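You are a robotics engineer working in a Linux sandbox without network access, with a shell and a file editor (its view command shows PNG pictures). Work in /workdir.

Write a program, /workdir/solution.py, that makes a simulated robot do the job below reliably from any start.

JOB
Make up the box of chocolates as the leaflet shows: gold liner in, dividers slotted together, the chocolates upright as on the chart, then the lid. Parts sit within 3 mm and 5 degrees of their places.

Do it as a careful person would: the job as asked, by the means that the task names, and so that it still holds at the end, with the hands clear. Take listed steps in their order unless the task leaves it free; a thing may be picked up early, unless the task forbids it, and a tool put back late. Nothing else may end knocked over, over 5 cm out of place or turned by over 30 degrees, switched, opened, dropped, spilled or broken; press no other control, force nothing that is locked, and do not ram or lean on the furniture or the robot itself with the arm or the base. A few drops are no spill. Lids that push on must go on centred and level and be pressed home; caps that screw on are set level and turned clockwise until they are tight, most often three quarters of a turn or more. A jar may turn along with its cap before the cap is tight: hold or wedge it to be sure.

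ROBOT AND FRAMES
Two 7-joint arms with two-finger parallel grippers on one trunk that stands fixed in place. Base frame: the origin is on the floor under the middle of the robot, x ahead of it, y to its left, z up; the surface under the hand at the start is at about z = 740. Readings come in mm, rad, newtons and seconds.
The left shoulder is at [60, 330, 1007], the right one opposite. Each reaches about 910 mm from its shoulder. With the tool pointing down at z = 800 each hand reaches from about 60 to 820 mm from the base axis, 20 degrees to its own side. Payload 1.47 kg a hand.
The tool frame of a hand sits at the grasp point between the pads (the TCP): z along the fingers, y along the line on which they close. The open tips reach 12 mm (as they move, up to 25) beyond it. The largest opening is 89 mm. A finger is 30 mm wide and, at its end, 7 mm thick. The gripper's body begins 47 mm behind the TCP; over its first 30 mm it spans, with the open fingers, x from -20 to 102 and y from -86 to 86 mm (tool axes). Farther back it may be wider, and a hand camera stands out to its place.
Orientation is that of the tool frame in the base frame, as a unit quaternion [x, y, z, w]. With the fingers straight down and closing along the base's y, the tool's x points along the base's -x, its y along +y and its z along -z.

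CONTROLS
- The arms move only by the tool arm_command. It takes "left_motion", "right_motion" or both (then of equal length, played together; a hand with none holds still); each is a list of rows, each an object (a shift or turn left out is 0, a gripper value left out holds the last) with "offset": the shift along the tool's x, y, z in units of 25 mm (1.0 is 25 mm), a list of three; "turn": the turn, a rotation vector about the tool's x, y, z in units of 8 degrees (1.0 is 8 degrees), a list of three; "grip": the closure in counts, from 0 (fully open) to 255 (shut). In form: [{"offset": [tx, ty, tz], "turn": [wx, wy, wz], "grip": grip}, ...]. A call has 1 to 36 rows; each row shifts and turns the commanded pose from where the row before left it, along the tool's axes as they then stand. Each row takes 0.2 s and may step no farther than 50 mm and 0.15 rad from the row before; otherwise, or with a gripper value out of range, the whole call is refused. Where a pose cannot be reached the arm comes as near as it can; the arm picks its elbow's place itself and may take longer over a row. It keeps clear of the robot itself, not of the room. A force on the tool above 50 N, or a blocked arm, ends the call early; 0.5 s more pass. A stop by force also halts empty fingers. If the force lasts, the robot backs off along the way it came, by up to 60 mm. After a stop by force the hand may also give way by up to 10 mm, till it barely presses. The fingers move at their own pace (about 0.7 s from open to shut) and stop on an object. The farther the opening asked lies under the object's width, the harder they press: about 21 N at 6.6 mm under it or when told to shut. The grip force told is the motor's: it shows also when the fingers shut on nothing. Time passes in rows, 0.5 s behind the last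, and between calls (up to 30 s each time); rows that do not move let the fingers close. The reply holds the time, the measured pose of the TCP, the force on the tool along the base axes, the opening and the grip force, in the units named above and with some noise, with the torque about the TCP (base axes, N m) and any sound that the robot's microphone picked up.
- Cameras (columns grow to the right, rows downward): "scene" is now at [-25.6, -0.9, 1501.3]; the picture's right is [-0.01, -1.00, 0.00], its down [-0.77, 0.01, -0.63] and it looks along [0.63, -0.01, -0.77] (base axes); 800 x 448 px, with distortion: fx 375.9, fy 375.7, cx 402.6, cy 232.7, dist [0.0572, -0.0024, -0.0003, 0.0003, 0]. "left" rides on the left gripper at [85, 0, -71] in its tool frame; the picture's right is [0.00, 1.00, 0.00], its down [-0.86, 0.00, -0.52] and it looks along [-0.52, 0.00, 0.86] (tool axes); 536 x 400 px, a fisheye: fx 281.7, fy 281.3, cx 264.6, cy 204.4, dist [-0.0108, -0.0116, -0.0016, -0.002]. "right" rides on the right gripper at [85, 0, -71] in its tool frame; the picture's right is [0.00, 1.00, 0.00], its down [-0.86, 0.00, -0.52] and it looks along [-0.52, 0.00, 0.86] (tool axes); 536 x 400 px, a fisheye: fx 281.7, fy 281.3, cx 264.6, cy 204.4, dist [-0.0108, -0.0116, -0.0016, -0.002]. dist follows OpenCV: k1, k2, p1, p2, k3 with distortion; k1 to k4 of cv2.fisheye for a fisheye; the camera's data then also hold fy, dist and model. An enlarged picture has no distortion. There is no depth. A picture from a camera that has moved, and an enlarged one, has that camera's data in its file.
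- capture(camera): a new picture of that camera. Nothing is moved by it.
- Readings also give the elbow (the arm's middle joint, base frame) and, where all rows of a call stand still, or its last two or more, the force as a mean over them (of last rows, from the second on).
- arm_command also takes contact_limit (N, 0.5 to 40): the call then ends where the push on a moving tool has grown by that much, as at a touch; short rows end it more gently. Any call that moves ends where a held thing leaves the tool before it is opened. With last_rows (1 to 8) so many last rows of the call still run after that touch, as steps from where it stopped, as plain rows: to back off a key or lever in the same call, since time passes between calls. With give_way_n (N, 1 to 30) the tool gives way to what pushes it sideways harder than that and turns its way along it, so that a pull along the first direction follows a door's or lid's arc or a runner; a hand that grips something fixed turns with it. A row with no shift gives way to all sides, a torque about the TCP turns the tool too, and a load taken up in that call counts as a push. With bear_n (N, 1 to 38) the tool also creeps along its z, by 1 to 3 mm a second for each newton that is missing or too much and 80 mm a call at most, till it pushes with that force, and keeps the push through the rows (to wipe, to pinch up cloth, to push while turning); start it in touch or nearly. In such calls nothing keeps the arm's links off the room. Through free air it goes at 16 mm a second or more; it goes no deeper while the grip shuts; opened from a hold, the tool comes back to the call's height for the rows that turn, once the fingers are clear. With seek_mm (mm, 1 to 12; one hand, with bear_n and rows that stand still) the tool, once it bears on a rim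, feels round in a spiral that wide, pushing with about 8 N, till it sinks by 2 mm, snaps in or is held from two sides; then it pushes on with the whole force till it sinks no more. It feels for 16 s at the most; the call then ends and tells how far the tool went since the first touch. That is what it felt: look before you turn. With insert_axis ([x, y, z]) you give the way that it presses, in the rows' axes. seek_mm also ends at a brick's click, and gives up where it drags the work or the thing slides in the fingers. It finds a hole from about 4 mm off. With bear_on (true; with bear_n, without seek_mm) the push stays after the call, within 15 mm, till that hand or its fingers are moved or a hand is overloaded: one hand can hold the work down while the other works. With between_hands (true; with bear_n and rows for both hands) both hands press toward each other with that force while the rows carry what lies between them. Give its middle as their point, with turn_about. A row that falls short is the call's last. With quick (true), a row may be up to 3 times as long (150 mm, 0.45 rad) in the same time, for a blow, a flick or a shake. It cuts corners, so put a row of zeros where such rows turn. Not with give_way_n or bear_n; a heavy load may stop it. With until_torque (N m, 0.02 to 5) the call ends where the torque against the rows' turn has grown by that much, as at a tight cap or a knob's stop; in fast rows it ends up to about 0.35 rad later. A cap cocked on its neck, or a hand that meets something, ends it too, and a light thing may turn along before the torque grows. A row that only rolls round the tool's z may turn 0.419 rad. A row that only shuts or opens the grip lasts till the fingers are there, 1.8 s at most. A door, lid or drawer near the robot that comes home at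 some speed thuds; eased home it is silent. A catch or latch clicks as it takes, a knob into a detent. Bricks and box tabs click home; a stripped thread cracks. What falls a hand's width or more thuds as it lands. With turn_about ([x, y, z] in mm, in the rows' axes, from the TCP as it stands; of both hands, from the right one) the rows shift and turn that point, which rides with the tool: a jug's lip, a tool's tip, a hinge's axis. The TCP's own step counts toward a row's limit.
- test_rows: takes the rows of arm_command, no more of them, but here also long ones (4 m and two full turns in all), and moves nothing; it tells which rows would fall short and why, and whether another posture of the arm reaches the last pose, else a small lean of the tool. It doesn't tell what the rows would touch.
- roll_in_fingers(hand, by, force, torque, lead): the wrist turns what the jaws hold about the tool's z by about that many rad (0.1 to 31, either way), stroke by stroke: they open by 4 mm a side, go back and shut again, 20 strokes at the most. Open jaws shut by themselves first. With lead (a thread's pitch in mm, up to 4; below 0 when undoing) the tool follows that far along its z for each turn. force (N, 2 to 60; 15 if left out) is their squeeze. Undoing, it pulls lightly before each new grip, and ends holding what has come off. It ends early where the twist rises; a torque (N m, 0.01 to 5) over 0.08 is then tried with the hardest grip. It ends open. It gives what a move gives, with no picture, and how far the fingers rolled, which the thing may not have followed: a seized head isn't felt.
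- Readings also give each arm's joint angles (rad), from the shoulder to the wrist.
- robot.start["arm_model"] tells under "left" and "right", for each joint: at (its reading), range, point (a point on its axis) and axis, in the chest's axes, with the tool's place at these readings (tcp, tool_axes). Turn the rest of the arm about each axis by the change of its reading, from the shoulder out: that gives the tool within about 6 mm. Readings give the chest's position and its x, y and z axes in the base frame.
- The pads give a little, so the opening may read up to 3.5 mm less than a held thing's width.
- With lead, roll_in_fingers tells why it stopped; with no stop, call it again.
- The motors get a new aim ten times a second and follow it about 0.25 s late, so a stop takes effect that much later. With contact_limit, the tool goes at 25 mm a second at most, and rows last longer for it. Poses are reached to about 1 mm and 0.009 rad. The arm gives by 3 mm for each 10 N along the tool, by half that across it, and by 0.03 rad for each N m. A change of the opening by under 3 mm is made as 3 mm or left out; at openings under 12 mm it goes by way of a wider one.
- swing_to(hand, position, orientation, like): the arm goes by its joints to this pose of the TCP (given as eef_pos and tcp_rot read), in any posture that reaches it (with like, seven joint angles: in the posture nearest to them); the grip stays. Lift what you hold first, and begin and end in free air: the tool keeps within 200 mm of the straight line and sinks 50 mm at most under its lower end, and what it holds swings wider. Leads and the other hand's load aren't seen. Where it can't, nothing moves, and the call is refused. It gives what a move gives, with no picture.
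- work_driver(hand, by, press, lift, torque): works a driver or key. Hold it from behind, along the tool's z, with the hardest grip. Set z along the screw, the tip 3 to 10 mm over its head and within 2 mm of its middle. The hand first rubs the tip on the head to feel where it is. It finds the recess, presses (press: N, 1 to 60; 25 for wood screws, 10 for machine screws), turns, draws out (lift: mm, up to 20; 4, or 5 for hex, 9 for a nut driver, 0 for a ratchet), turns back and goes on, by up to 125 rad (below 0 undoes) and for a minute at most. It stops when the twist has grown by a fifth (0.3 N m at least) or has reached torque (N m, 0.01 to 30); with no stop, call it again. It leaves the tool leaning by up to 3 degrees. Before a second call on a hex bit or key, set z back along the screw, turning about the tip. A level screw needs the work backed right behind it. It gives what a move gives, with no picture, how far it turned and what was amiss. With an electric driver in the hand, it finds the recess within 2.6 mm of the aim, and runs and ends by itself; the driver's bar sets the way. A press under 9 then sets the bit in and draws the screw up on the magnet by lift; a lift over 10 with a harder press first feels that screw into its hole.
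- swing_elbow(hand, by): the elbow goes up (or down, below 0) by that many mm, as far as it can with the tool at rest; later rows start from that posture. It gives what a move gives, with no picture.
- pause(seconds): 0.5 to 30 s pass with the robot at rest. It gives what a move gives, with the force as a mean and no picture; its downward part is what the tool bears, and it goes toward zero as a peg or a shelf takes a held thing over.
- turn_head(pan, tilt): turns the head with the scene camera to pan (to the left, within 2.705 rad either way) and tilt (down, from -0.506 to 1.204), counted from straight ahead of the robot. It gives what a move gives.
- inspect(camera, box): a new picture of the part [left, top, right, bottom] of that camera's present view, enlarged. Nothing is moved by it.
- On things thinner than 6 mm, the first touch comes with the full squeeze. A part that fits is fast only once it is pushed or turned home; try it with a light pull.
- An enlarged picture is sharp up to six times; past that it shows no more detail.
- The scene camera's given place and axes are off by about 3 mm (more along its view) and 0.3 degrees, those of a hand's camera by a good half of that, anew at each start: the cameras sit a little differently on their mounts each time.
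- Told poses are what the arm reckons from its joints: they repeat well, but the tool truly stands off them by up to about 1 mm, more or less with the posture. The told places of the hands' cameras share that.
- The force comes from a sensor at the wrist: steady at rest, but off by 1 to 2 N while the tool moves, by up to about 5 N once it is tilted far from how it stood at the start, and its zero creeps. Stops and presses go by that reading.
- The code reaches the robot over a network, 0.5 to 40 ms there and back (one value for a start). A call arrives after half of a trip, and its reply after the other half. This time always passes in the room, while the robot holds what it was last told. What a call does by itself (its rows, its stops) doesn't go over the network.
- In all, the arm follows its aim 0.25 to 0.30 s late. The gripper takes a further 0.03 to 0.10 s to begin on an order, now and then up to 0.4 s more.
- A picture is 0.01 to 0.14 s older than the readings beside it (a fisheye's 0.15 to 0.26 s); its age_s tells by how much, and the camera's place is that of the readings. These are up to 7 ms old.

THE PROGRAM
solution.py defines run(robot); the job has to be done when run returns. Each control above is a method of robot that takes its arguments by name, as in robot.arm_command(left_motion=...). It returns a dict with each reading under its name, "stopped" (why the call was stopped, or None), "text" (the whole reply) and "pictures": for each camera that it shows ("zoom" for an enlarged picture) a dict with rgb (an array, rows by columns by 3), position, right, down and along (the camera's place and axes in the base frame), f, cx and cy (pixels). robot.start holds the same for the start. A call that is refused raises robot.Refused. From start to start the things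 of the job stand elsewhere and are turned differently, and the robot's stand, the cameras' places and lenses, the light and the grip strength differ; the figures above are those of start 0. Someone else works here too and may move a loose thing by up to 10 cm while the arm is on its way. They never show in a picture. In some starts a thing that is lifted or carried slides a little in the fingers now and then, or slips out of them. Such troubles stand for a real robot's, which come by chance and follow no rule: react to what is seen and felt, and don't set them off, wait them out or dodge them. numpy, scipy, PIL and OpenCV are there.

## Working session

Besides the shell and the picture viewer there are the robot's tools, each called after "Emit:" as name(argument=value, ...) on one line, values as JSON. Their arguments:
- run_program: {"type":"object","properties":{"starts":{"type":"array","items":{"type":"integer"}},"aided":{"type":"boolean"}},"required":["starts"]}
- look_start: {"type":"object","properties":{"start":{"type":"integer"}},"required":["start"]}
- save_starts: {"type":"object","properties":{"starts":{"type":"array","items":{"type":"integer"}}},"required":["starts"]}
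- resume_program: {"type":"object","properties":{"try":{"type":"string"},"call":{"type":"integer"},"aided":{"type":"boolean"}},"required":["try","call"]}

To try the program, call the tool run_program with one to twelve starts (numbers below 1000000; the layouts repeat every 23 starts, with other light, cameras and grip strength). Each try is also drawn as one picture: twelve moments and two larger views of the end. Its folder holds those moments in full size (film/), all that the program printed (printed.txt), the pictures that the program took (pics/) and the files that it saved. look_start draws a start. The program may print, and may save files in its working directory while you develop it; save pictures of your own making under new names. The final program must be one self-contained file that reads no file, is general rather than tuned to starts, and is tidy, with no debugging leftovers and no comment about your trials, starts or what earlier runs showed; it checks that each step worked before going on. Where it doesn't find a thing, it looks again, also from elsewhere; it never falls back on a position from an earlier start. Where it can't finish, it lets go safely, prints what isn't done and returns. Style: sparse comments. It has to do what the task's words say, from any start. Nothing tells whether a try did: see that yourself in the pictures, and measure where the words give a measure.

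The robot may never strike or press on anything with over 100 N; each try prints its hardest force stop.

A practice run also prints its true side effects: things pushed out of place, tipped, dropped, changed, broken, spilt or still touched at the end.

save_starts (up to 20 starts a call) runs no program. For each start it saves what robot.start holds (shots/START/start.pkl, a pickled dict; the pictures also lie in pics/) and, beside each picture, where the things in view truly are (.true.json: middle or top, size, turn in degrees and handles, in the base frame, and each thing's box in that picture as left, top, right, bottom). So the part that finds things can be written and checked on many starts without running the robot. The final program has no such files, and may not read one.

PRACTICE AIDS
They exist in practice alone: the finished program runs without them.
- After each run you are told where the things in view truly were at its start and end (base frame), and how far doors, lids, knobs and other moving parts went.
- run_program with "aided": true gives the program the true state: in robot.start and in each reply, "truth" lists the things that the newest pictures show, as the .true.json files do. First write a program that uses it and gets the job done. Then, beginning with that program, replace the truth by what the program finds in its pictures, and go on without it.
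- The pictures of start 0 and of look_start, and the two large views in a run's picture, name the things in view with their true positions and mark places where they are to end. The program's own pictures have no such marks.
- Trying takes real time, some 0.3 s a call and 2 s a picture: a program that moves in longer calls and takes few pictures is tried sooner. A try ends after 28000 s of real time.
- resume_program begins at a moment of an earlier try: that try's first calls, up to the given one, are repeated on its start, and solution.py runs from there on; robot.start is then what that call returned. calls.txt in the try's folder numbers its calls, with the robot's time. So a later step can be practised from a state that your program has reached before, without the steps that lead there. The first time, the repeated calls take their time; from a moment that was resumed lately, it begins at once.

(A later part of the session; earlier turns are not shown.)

Emit:
run_program(starts=[27,28,29,30,31,32,33,34,35,36,37])

```text
start 27: the program ran to its end; ended at 11 s after 19 calls; force stops 0; side effects: none; picture: runs/012_start27/film.png
truly, at the start (base frame, mm): red box bottom middle [549.0, -104.0, 754.0], turned 167.0 degrees; gold liner middle [809.0, 242.0, 758.0], turned -177.0 degrees; long divider middle [620.0, -330.0, 762.0], turned -90.0 degrees; long divider middle [650.0, -330.0, 762.0], turned -90.0 degrees; short divider middle [530.0, -330.0, 762.0], turned -90.0 degrees; short divider middle [560.0, -330.0, 762.0], turned -90.0 degrees; short divider middle [590.0, -330.0, 762.0], turned -90.0 degrees; raspberry chocolate middle [539.0, 65.0, 758.0], turned 78.0 degrees; white chocolate middle [482.0, 181.0, 758.0],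 turned 84.0 degrees; green tea chocolate middle [590.0, 165.0, 758.0], turned -5.0 degrees; dark chocolate middle [515.0, 358.0, 758.0], turned -172.0 degrees; gold foil chocolate middle [540.0, 174.0, 758.0], turned 21.0 degrees; strawberry chocolate middle [511.0, 296.0, 758.0], turned -179.0 degrees; strawberry chocolate middle [613.0, 273.0, 758.0], turned 25.0 degrees; gold foil chocolate middle [627.0, 30.0, 758.0], turned 11.0 degrees; dark chocolate middle [605.0, 335.0, 758.0], turned 35.0 degrees
truly, at the end (base frame, mm): red box bottom middle [549.0, -104.0, 754.0], turned 167.0 degrees; gold liner middle [809.0, 242.0, 758.0], turned -177.0 degrees; long divider middle [620.0, -330.0, 762.0], turned -90.0 degrees; long divider middle [650.0, -330.0, 762.0], turned -90.0 degrees; short divider middle [530.0, -330.0, 762.0], turned -90.0 degrees; short divider middle [560.0, -330.0, 762.0], turned -90.0 degrees; short divider middle [590.0, -330.0, 762.0], turned -90.0 degrees; raspberry chocolate middle [539.0, 65.0, 758.0], turned 78.0 degrees; white chocolate middle [482.0, 181.0, 758.0], turned 84.0 degrees; green tea chocolate middle [590.0, 165.0, 758.0], turned -5.0 degrees; dark chocolate middle [515.0, 358.0, 758.0], turned -172.0 degrees; gold foil chocolate middle [540.0, 174.0, 758.0], turned 21.0 degrees; strawberry chocolate middle [511.0, 296.0, 758.0], turned -179.0 degrees; strawberry chocolate middle [613.0, 273.0, 758.0], turned 25.0 degrees; gold foil chocolate middle [627.0, 30.0, 758.0], turned 11.0 degrees; dark chocolate middle [605.0, 335.0, 758.0], turned 35.0 degrees

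start 28: the program ran to its end; ended at 13 s after 20 calls; force stops 0; side effects: none; picture: runs/012_start28/film.png
truly, at the start (base frame, mm): red box bottom middle [581.0, 76.0, 754.0], turned 159.0 degrees; gold liner middle [787.0, 330.0, 758.0], turned -90.0 degrees; long divider middle [670.0, -180.0, 762.0], turned -90.0 degrees; long divider middle [700.0, -180.0, 762.0], turned -90.0 degrees; short divider middle [580.0, -180.0, 762.0], turned -90.0 degrees; short divider middle [610.0, -180.0, 762.0], turned -90.0 degrees; short divider middle [640.0, -180.0, 762.0], turned -90.0 degrees; raspberry chocolate middle [590.0, 312.0, 758.0], turned 117.0 degrees; white chocolate middle [637.0, 419.0, 758.0], turned 4.0 degrees; green tea chocolate middle [485.0, 275.0, 750.0], turned -36.0 degrees; dark chocolate middle [580.0, 496.0, 758.0], turned -60.0 degrees; gold foil chocolate middle [613.0, 249.0, 758.0], turned -50.0 degrees; strawberry chocolate middle [631.0, 362.0, 758.0], turned 100.0 degrees; strawberry chocolate middle [512.0, 350.0, 754.0], turned 99.0 degrees; gold foil chocolate middle [723.0, 34.0, 760.0], turned -47.0 degrees; dark chocolate middle [824.0, 449.0, 758.0], turned 157.0 degrees
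truly, at the end (base frame, mm): red box bottom middle [581.0, 76.0, 754.0], turned 159.0 degrees; gold liner middle [787.0, 330.0, 758.0], turned -90.0 degrees; long divider middle [670.0, -180.0, 762.0], turned -90.0 degrees; long divider middle [700.0, -180.0, 762.0], turned -90.0 degrees; short divider middle [580.0, -180.0, 762.0], turned -90.0 degrees; short divider middle [610.0, -180.0, 762.0], turned -90.0 degrees; short divider middle [640.0, -180.0, 762.0], turned -90.0 degrees; raspberry chocolate middle [590.0, 312.0, 758.0], turned 117.0 degrees; white chocolate middle [637.0, 419.0, 758.0], turned 4.0 degrees; green tea chocolate middle [485.0, 275.0, 750.0], turned -36.0 degrees; dark chocolate middle [580.0, 496.0, 758.0], turned -60.0 degrees; gold foil chocolate middle [613.0, 249.0, 758.0], turned -50.0 degrees; strawberry chocolate middle [631.0, 362.0, 758.0], turned 100.0 degrees; strawberry chocolate middle [512.0, 350.0, 754.0], turned 99.0 degrees; gold foil chocolate middle [723.0, 34.0, 760.0], turned -47.0 degrees; dark chocolate middle [824.0, 449.0, 758.0], turned 157.0 degrees

start 29: the program ran to its end; ended at 11 s after 19 calls; force stops 0; side effects: none; picture: runs/012_start29/film.png
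truly, at the start (base frame, mm): red box bottom middle [590.0, -1.0, 754.0], turned -12.0 degrees; gold liner middle [787.0, 280.0, 758.0], turned -90.0 degrees; long divider middle [670.0, -230.0, 762.0], turned -90.0 degrees; long divider middle [700.0, -230.0, 762.0], turned -90.0 degrees; short divider middle [580.0, -230.0, 762.0], turned -90.0 degrees; short divider middle [610.0, -230.0, 762.0], turned -90.0 degrees; short divider middle [640.0, -230.0, 762.0], turned -90.0 degrees; raspberry chocolate middle [649.0, 266.0, 758.0], turned -11.0 degrees; white chocolate middle [571.0, 345.0, 758.0], turned -140.0 degrees; green tea chocolate middle [432.0, 100.0, 750.0], turned 65.0 degrees; dark chocolate middle [566.0, 457.0, 758.0], turned 3.0 degrees; gold foil chocolate middle [580.0, 155.0, 758.0], turned -15.0 degrees; strawberry chocolate middle [658.0, 372.0, 758.0], turned 57.0 degrees; strawberry chocolate middle [559.0, 292.0, 758.0], turned -164.0 degrees; gold foil chocolate middle [795.0, 120.0, 760.0], turned 79.0 degrees; dark chocolate middle [753.0, 442.0, 758.0], turned -27.0 degrees
truly, at the end (base frame, mm): red box bottom middle [590.0, -1.0, 754.0], turned -12.0 degrees; gold liner middle [787.0, 280.0, 758.0], turned -90.0 degrees; long divider middle [670.0, -230.0, 762.0], turned -90.0 degrees; long divider middle [700.0, -230.0, 762.0], turned -90.0 degrees; short divider middle [580.0, -230.0, 762.0], turned -90.0 degrees; short divider middle [610.0, -230.0, 762.0], turned -90.0 degrees; short divider middle [640.0, -230.0, 762.0], turned -90.0 degrees; raspberry chocolate middle [649.0, 266.0, 758.0], turned -11.0 degrees; white chocolate middle [571.0, 345.0, 758.0], turned -140.0 degrees; green tea chocolate middle [432.0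, 100.0, 750.0], turned 65.0 degrees; dark chocolate middle [566.0, 457.0, 758.0], turned 3.0 degrees; gold foil chocolate middle [580.0, 155.0, 758.0], turned -15.0 degrees; strawberry chocolate middle [658.0, 372.0, 758.0], turned 57.0 degrees; strawberry chocolate middle [559.0, 292.0, 758.0], turned -164.0 degrees; gold foil chocolate middle [795.0, 120.0, 760.0], turned 79.0 degrees; dark chocolate middle [753.0, 442.0, 758.0], turned -27.0 degrees

start 30: the program ran to its end; ended at 12 s after 19 calls; force stops 0; side effects: none; picture: runs/012_start30/film.png
truly, at the start (base frame, mm): red box bottom middle [635.0, -20.0, 754.0], turned -90.0 degrees; gold liner middle [787.0, 230.0, 758.0], turned -90.0 degrees; long divider middle [670.0, -280.0, 762.0], turned -90.0 degrees; long divider middle [700.0, -280.0, 762.0], turned -90.0 degrees; short divider middle [580.0, -280.0, 762.0], turned -90.0 degrees; short divider middle [610.0, -280.0, 762.0], turned -90.0 degrees; short divider middle [640.0, -280.0, 762.0], turned -90.0 degrees; raspberry chocolate middle [592.0, 192.0, 758.0], turned -58.0 degrees; white chocolate middle [666.0, 286.0, 758.0], turned 162.0 degrees; green tea chocolate middle [538.0, 147.0, 758.0], turned 71.0 degrees; dark chocolate middle [620.0, 389.0, 758.0], turned -17.0 degrees; gold foil chocolate middle [491.0, -4.0, 750.0], turned -7.0 degrees; strawberry chocolate middle [675.0, 349.0, 758.0], turned 132.0 degrees; strawberry chocolate middle [552.0, 357.0, 758.0], turned -1.0 degrees; gold foil chocolate middle [769.0, -100.0, 760.0], turned 143.0 degrees; dark chocolate middle [727.0, 349.0, 758.0], turned 120.0 degrees
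truly, at the end (base frame, mm): red box bottom middle [635.0, -20.0, 754.0], turned -90.0 degrees; gold liner middle [787.0, 230.0, 758.0], turned -90.0 degrees; long divider middle [670.0, -280.0, 762.0], turned -90.0 degrees; long divider middle [700.0, -280.0, 762.0], turned -90.0 degrees; short divider middle [580.0, -280.0, 762.0], turned -90.0 degrees; short divider middle [610.0, -280.0, 762.0], turned -90.0 degrees; short divider middle [640.0, -280.0, 762.0], turned -90.0 degrees; raspberry chocolate middle [592.0, 192.0, 758.0], turned -58.0 degrees; white chocolate middle [666.0, 286.0, 758.0], turned 162.0 degrees; green tea chocolate middle [538.0, 147.0, 758.0], turned 71.0 degrees; dark chocolate middle [620.0, 389.0, 758.0], turned -17.0 degrees; gold foil chocolate middle [491.0, -4.0, 750.0], turned -7.0 degrees; strawberry chocolate middle [675.0, 349.0, 758.0], turned 132.0 degrees; strawberry chocolate middle [552.0, 357.0, 758.0], turned -1.0 degrees; gold foil chocolate middle [769.0, -100.0, 760.0], turned 143.0 degrees; dark chocolate middle [727.0, 349.0, 758.0], turned 120.0 degrees

start 31: the program ran to its end; ended at 11 s after 19 calls; force stops 0; side effects: none; picture: runs/012_start31/film.png
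truly, at the start (base frame, mm): red box bottom middle [685.0, 30.0, 754.0], turned -90.0 degrees; gold liner middle [837.0, 280.0, 758.0], turned -90.0 degrees; long divider middle [720.0, -230.0, 762.0], turned -90.0 degrees; long divider middle [750.0, -230.0, 762.0], turned -90.0 degrees; short divider middle [630.0, -230.0, 762.0], turned -90.0 degrees; short divider middle [660.0, -230.0, 762.0], turned -90.0 degrees; short divider middle [690.0, -230.0, 762.0], turned -90.0 degrees; raspberry chocolate middle [726.0, 257.0, 758.0], turned -132.0 degrees; white chocolate middle [566.0, 289.0, 755.0], turned -33.0 degrees; green tea chocolate middle [502.0, 21.0, 750.0], turned 24.0 degrees; dark chocolate middle [660.0, 425.0, 758.0], turned -90.0 degrees; gold foil chocolate middle [620.0, 157.0, 758.0], turned 119.0 degrees; strawberry chocolate middle [733.0, 329.0, 758.0], turned -8.0 degrees; strawberry chocolate middle [716.0, 378.0, 758.0], turned 10.0 degrees; gold foil chocolate middle [834.0, 10.0, 760.0], turned -105.0 degrees; dark chocolate middle [779.0, 447.0, 758.0], turned -67.0 degrees
truly, at the end (base frame, mm): red box bottom middle [685.0, 30.0, 754.0], turned -90.0 degrees; gold liner middle [837.0, 280.0, 758.0], turned -90.0 degrees; long divider middle [720.0, -230.0, 762.0], turned -90.0 degrees; long divider middle [750.0, -230.0, 762.0], turned -90.0 degrees; short divider middle [630.0, -230.0, 762.0], turned -90.0 degrees; short divider middle [660.0, -230.0, 762.0], turned -90.0 degrees; short divider middle [690.0, -230.0, 762.0], turned -90.0 degrees; raspberry chocolate middle [726.0, 257.0, 758.0], turned -132.0 degrees; white chocolate middle [566.0, 289.0, 755.0], turned -33.0 degrees; green tea chocolate middle [502.0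, 21.0, 750.0], turned 24.0 degrees; dark chocolate middle [660.0, 425.0, 758.0], turned -90.0 degrees; gold foil chocolate middle [620.0, 157.0, 758.0], turned 119.0 degrees; strawberry chocolate middle [733.0, 329.0, 758.0], turned -8.0 degrees; strawberry chocolate middle [716.0, 378.0, 758.0], turned 10.0 degrees; gold foil chocolate middle [834.0, 10.0, 760.0], turned -105.0 degrees; dark chocolate middle [779.0, 447.0, 758.0], turned -67.0 degrees

start 32: the program ran to its end; ended at 17 s after 20 calls; force stops 0; side effects: none; picture: runs/012_start32/film.png
truly, at the start (base frame, mm): red box bottom middle [570.0, 50.0, 754.0], turned -6.0 degrees; gold liner middle [837.0, 230.0, 758.0], turned -90.0 degrees; long divider middle [720.0, -280.0, 762.0], turned -90.0 degrees; long divider middle [750.0, -280.0, 762.0], turned -90.0 degrees; short divider middle [630.0, -280.0, 762.0], turned -90.0 degrees; short divider middle [660.0, -280.0, 762.0], turned -90.0 degrees; short divider middle [690.0, -280.0, 762.0], turned -90.0 degrees; raspberry chocolate middle [499.0, 174.0, 750.0], turned 54.0 degrees; white chocolate middle [602.0, 313.0, 758.0], turned 10.0 degrees; green tea chocolate middle [601.0, 206.0, 758.0], turned 18.0 degrees; dark chocolate middle [660.0, 375.0, 758.0], turned -90.0 degrees; gold foil chocolate middle [597.0, 153.0, 758.0], turned 91.0 degrees; strawberry chocolate middle [504.0, 274.0, 750.0], turned -36.0 degrees; strawberry chocolate middle [717.0, 334.0, 758.0], turned 164.0 degrees; gold foil chocolate middle [895.0, -80.0, 760.0], turned 170.0 degrees; dark chocolate middle [845.0, 373.0, 758.0], turned 126.0 degrees
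truly, at the end (base frame, mm): red box bottom middle [570.0, 50.0, 754.0], turned -6.0 degrees; gold liner middle [837.0, 230.0, 758.0], turned -90.0 degrees; long divider middle [720.0, -280.0, 762.0], turned -90.0 degrees; long divider middle [750.0, -280.0, 762.0], turned -90.0 degrees; short divider middle [630.0, -280.0, 762.0], turned -90.0 degrees; short divider middle [660.0, -280.0, 762.0], turned -90.0 degrees; short divider middle [690.0, -280.0, 762.0], turned -90.0 degrees; raspberry chocolate middle [499.0, 174.0, 750.0], turned 54.0 degrees; white chocolate middle [602.0, 313.0, 758.0], turned 10.0 degrees; green tea chocolate middle [601.0, 206.0, 758.0], turned 18.0 degrees; dark chocolate middle [660.0, 375.0, 758.0], turned -90.0 degrees; gold foil chocolate middle [597.0, 153.0, 758.0], turned 91.0 degrees; strawberry chocolate middle [504.0, 274.0, 750.0], turned -36.0 degrees; strawberry chocolate middle [717.0, 334.0, 758.0], turned 164.0 degrees; gold foil chocolate middle [895.0, -80.0, 760.0], turned 170.0 degrees; dark chocolate middle [845.0, 373.0, 758.0], turned 126.0 degrees

start 33: the program ran to its end; ended at 17 s after 20 calls; force stops 0; side effects: none; picture: runs/012_start33/film.png
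truly, at the start (base frame, mm): red box bottom middle [565.0, 18.0, 754.0], turned 28.0 degrees; gold liner middle [806.0, 326.0, 758.0], turned 6.0 degrees; long divider middle [620.0, -230.0, 762.0], turned -90.0 degrees; long divider middle [650.0, -230.0, 762.0], turned -90.0 degrees; short divider middle [530.0, -230.0, 762.0], turned -90.0 degrees; short divider middle [560.0, -230.0, 762.0], turned -90.0 degrees; short divider middle [590.0, -230.0, 762.0], turned -90.0 degrees; raspberry chocolate middle [519.0, 206.0, 758.0], turned -64.0 degrees; white chocolate middle [337.0, 321.0, 750.0], turned -169.0 degrees; green tea chocolate middle [486.0, 150.0, 758.0], turned -2.0 degrees; dark chocolate middle [560.0, 425.0, 758.0], turned -90.0 degrees; gold foil chocolate middle [367.0, 104.0, 750.0], turned -160.0 degrees; strawberry chocolate middle [622.0, 329.0, 758.0], turned -112.0 degrees; strawberry chocolate middle [509.0, 316.0, 758.0], turned -147.0 degrees; gold foil chocolate middle [721.0, 158.0, 758.0], turned -96.0 degrees; dark chocolate middle [665.0, 393.0, 758.0], turned 175.0 degrees
truly, at the end (base frame, mm): red box bottom middle [565.0, 18.0, 754.0], turned 28.0 degrees; gold liner middle [806.0, 326.0, 758.0], turned 6.0 degrees; long divider middle [620.0, -230.0, 762.0], turned -90.0 degrees; long divider middle [650.0, -230.0, 762.0], turned -90.0 degrees; short divider middle [530.0, -230.0, 762.0], turned -90.0 degrees; short divider middle [560.0, -230.0, 762.0], turned -90.0 degrees; short divider middle [590.0, -230.0, 762.0], turned -90.0 degrees; raspberry chocolate middle [519.0, 206.0, 758.0], turned -64.0 degrees; white chocolate middle [337.0, 321.0, 750.0], turned -169.0 degrees; green tea chocolate middle [486.0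, 150.0, 758.0], turned -2.0 degrees; dark chocolate middle [560.0, 425.0, 758.0], turned -90.0 degrees; gold foil chocolate middle [367.0, 104.0, 750.0], turned -160.0 degrees; strawberry chocolate middle [622.0, 329.0, 758.0], turned -112.0 degrees; strawberry chocolate middle [509.0, 316.0, 758.0], turned -147.0 degrees; gold foil chocolate middle [721.0, 158.0, 758.0], turned -96.0 degrees; dark chocolate middle [665.0, 393.0, 758.0], turned 175.0 degrees

start 34: the program ran to its end; ended at 18 s after 20 calls; force stops 0; side effects: none; picture: runs/012_start34/film.png
truly, at the start (base frame, mm): red box bottom middle [640.0, 63.0, 755.0], turned -104.0 degrees; gold liner middle [787.0, 330.0, 758.0], turned -90.0 degrees; long divider middle [670.0, -180.0, 762.0], turned -90.0 degrees; long divider middle [700.0, -180.0, 762.0], turned -90.0 degrees; short divider middle [580.0, -180.0, 762.0], turned -90.0 degrees; short divider middle [610.0, -180.0, 762.0], turned -90.0 degrees; short divider middle [640.0, -180.0, 762.0], turned -90.0 degrees; raspberry chocolate middle [610.0, 263.0, 758.0], turned -90.0 degrees; white chocolate middle [558.0, 352.0, 758.0], turned 139.0 degrees; green tea chocolate middle [434.0, 180.0, 750.0], turned -90.0 degrees; dark chocolate middle [580.0, 496.0, 758.0], turned -30.0 degrees; gold foil chocolate middle [469.0, 124.0, 750.0], turned 166.0 degrees; strawberry chocolate middle [609.0, 417.0, 758.0], turned -156.0 degrees; strawberry chocolate middle [610.0, 350.0, 758.0], turned -122.0 degrees; gold foil chocolate middle [806.0, 141.0, 760.0], turned 106.0 degrees; dark chocolate middle [780.0, 494.0, 758.0], turned 89.0 degrees
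truly, at the end (base frame, mm): red box bottom middle [640.0, 63.0, 755.0], turned -104.0 degrees; gold liner middle [787.0, 330.0, 758.0], turned -90.0 degrees; long divider middle [670.0, -180.0, 762.0], turned -90.0 degrees; long divider middle [700.0, -180.0, 762.0], turned -90.0 degrees; short divider middle [580.0, -180.0, 762.0], turned -90.0 degrees; short divider middle [610.0, -180.0, 762.0], turned -90.0 degrees; short divider middle [640.0, -180.0, 762.0], turned -90.0 degrees; raspberry chocolate middle [610.0, 263.0, 758.0], turned -90.0 degrees; white chocolate middle [558.0, 352.0, 758.0], turned 139.0 degrees; green tea chocolate middle [434.0, 180.0, 750.0], turned -90.0 degrees; dark chocolate middle [580.0, 496.0, 758.0], turned -30.0 degrees; gold foil chocolate middle [469.0, 124.0, 750.0], turned 166.0 degrees; strawberry chocolate middle [609.0, 417.0, 758.0], turned -156.0 degrees; strawberry chocolate middle [610.0, 350.0, 758.0], turned -122.0 degrees; gold foil chocolate middle [806.0, 141.0, 760.0], turned 106.0 degrees; dark chocolate middle [780.0, 494.0, 758.0], turned 89.0 degrees

start 35: the program ran to its end; ended at 11 s after 19 calls; force stops 0; side effects: none; picture: runs/012_start35/film.png
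truly, at the start (base frame, mm): red box bottom middle [438.0, -38.0, 752.0], turned -86.0 degrees; gold liner middle [737.0, 230.0, 758.0], turned -90.0 degrees; long divider middle [620.0, -280.0, 762.0], turned -90.0 degrees; long divider middle [650.0, -280.0, 762.0], turned -90.0 degrees; short divider middle [530.0, -280.0, 762.0], turned -90.0 degrees; short divider middle [560.0, -280.0, 762.0], turned -90.0 degrees; short divider middle [590.0, -280.0, 762.0], turned -90.0 degrees; raspberry chocolate middle [613.0, 205.0, 758.0], turned 133.0 degrees; white chocolate middle [363.0, 230.0, 750.0], turned -30.0 degrees; green tea chocolate middle [570.0, 46.0, 758.0], turned -106.0 degrees; dark chocolate middle [560.0, 375.0, 758.0], turned -90.0 degrees; gold foil chocolate middle [476.0, 86.0, 758.0], turned 36.0 degrees; strawberry chocolate middle [537.0, 242.0, 758.0], turned 118.0 degrees; strawberry chocolate middle [450.0, 239.0, 750.0], turned 178.0 degrees; gold foil chocolate middle [761.0, 70.0, 760.0], turned 156.0 degrees; dark chocolate middle [649.0, 380.0, 758.0], turned 83.0 degrees
truly, at the end (base frame, mm): red box bottom middle [438.0, -38.0, 752.0], turned -86.0 degrees; gold liner middle [737.0, 230.0, 758.0], turned -90.0 degrees; long divider middle [620.0, -280.0, 762.0], turned -90.0 degrees; long divider middle [650.0, -280.0, 762.0], turned -90.0 degrees; short divider middle [530.0, -280.0, 762.0], turned -90.0 degrees; short divider middle [560.0, -280.0, 762.0], turned -90.0 degrees; short divider middle [590.0, -280.0, 762.0], turned -90.0 degrees; raspberry chocolate middle [613.0, 205.0, 758.0], turned 133.0 degrees; white chocolate middle [363.0, 230.0, 750.0], turned -30.0 degrees; green tea chocolate middle [570.0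, 46.0, 758.0], turned -106.0 degrees; dark chocolate middle [560.0, 375.0, 758.0], turned -90.0 degrees; gold foil chocolate middle [476.0, 86.0, 758.0], turned 36.0 degrees; strawberry chocolate middle [537.0, 242.0, 758.0], turned 118.0 degrees; strawberry chocolate middle [450.0, 239.0, 750.0], turned 178.0 degrees; gold foil chocolate middle [761.0, 70.0, 760.0], turned 156.0 degrees; dark chocolate middle [649.0, 380.0, 758.0], turned 83.0 degrees

start 36: the program ran to its end; ended at 11 s after 19 calls; force stops 0; side effects: none; picture: runs/012_start36/film.png
truly, at the start (base frame, mm): red box bottom middle [635.0, -120.0, 754.0], turned -90.0 degrees; gold liner middle [787.0, 130.0, 758.0], turned -90.0 degrees; long divider middle [670.0, -380.0, 762.0], turned -90.0 degrees; long divider middle [700.0, -380.0, 762.0], turned -90.0 degrees; short divider middle [580.0, -380.0, 762.0], turned -90.0 degrees; short divider middle [610.0, -380.0, 762.0], turned -90.0 degrees; short divider middle [640.0, -380.0, 762.0], turned -90.0 degrees; raspberry chocolate middle [610.0, 63.0, 758.0], turned -90.0 degrees; white chocolate middle [397.0, 149.0, 750.0], turned -98.0 degrees; green tea chocolate middle [591.0, 11.0, 758.0], turned 168.0 degrees; dark chocolate middle [560.0, 290.0, 758.0], turned -36.0 degrees; gold foil chocolate middle [530.0, -92.0, 758.0], turned 57.0 degrees; strawberry chocolate middle [595.0, 146.0, 758.0], turned 0.0 degrees; strawberry chocolate middle [668.0, 137.0, 758.0], turned -115.0 degrees; gold foil chocolate middle [781.0, -114.0, 760.0], turned -25.0 degrees; dark chocolate middle [748.0, 271.0, 758.0], turned -134.0 degrees
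truly, at the end (base frame, mm): red box bottom middle [635.0, -120.0, 754.0], turned -90.0 degrees; gold liner middle [787.0, 130.0, 758.0], turned -90.0 degrees; long divider middle [670.0, -380.0, 762.0], turned -90.0 degrees; long divider middle [700.0, -380.0, 762.0], turned -90.0 degrees; short divider middle [580.0, -380.0, 762.0], turned -90.0 degrees; short divider middle [610.0, -380.0, 762.0], turned -90.0 degrees; short divider middle [640.0, -380.0, 762.0], turned -90.0 degrees; raspberry chocolate middle [610.0, 63.0, 758.0], turned -90.0 degrees; white chocolate middle [397.0, 149.0, 750.0], turned -98.0 degrees; green tea chocolate middle [591.0, 11.0, 758.0], turned 168.0 degrees; dark chocolate middle [560.0, 290.0, 758.0], turned -36.0 degrees; gold foil chocolate middle [530.0, -92.0, 758.0], turned 57.0 degrees; strawberry chocolate middle [595.0, 146.0, 758.0], turned 0.0 degrees; strawberry chocolate middle [668.0, 137.0, 758.0], turned -115.0 degrees; gold foil chocolate middle [781.0, -114.0, 760.0], turned -25.0 degrees; dark chocolate middle [748.0, 271.0, 758.0], turned -134.0 degrees

start 37: the program ran to its end; ended at 19 s after 20 calls; force stops 0; side effects: none; picture: runs/012_start37/film.png
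truly, at the start (base frame, mm): red box bottom middle [620.0, 82.0, 754.0], turned -78.0 degrees; gold liner middle [787.0, 330.0, 758.0], turned -90.0 degrees; long divider middle [670.0, -180.0, 762.0], turned -90.0 degrees; long divider middle [700.0, -180.0, 762.0], turned -90.0 degrees; short divider middle [580.0, -180.0, 762.0], turned -90.0 degrees; short divider middle [610.0, -180.0, 762.0], turned -90.0 degrees; short divider middle [640.0, -180.0, 762.0], turned -90.0 degrees; raspberry chocolate middle [580.0, 272.0, 758.0], turned -122.0 degrees; white chocolate middle [668.0, 428.0, 758.0], turned -176.0 degrees; green tea chocolate middle [462.0, 126.0, 750.0], turned 117.0 degrees; dark chocolate middle [610.0, 475.0, 758.0], turned -90.0 degrees; gold foil chocolate middle [463.0, 70.0, 750.0], turned 30.0 degrees; strawberry chocolate middle [580.0, 330.0, 758.0], turned -109.0 degrees; strawberry chocolate middle [516.0, 457.0, 755.0], turned 34.0 degrees; gold foil chocolate middle [799.0, 188.0, 758.0], turned -39.0 degrees; dark chocolate middle [763.0, 483.0, 758.0], turned -25.0 degrees
truly, at the end (base frame, mm): red box bottom middle [620.0, 82.0, 754.0], turned -78.0 degrees; gold liner middle [787.0, 330.0, 758.0], turned -90.0 degrees; long divider middle [670.0, -180.0, 762.0], turned -90.0 degrees; long divider middle [700.0, -180.0, 762.0], turned -90.0 degrees; short divider middle [580.0, -180.0, 762.0], turned -90.0 degrees; short divider middle [610.0, -180.0, 762.0], turned -90.0 degrees; short divider middle [640.0, -180.0, 762.0], turned -90.0 degrees; raspberry chocolate middle [580.0, 272.0, 758.0], turned -122.0 degrees; white chocolate middle [668.0, 428.0, 758.0], turned -176.0 degrees; green tea chocolate middle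 [462.0, 126.0, 750.0], turned 117.0 degrees; dark chocolate middle [610.0, 475.0, 758.0], turned -90.0 degrees; gold foil chocolate middle [463.0, 70.0, 750.0], turned 30.0 degrees; strawberry chocolate middle [580.0, 330.0, 758.0], turned -109.0 degrees; strawberry chocolate middle [516.0, 457.0, 755.0], turned 34.0 degrees; gold foil chocolate middle [799.0, 188.0, 758.0], turned -39.0 degrees; dark chocolate middle [763.0, 483.0, 758.0], turned -25.0 degrees
```

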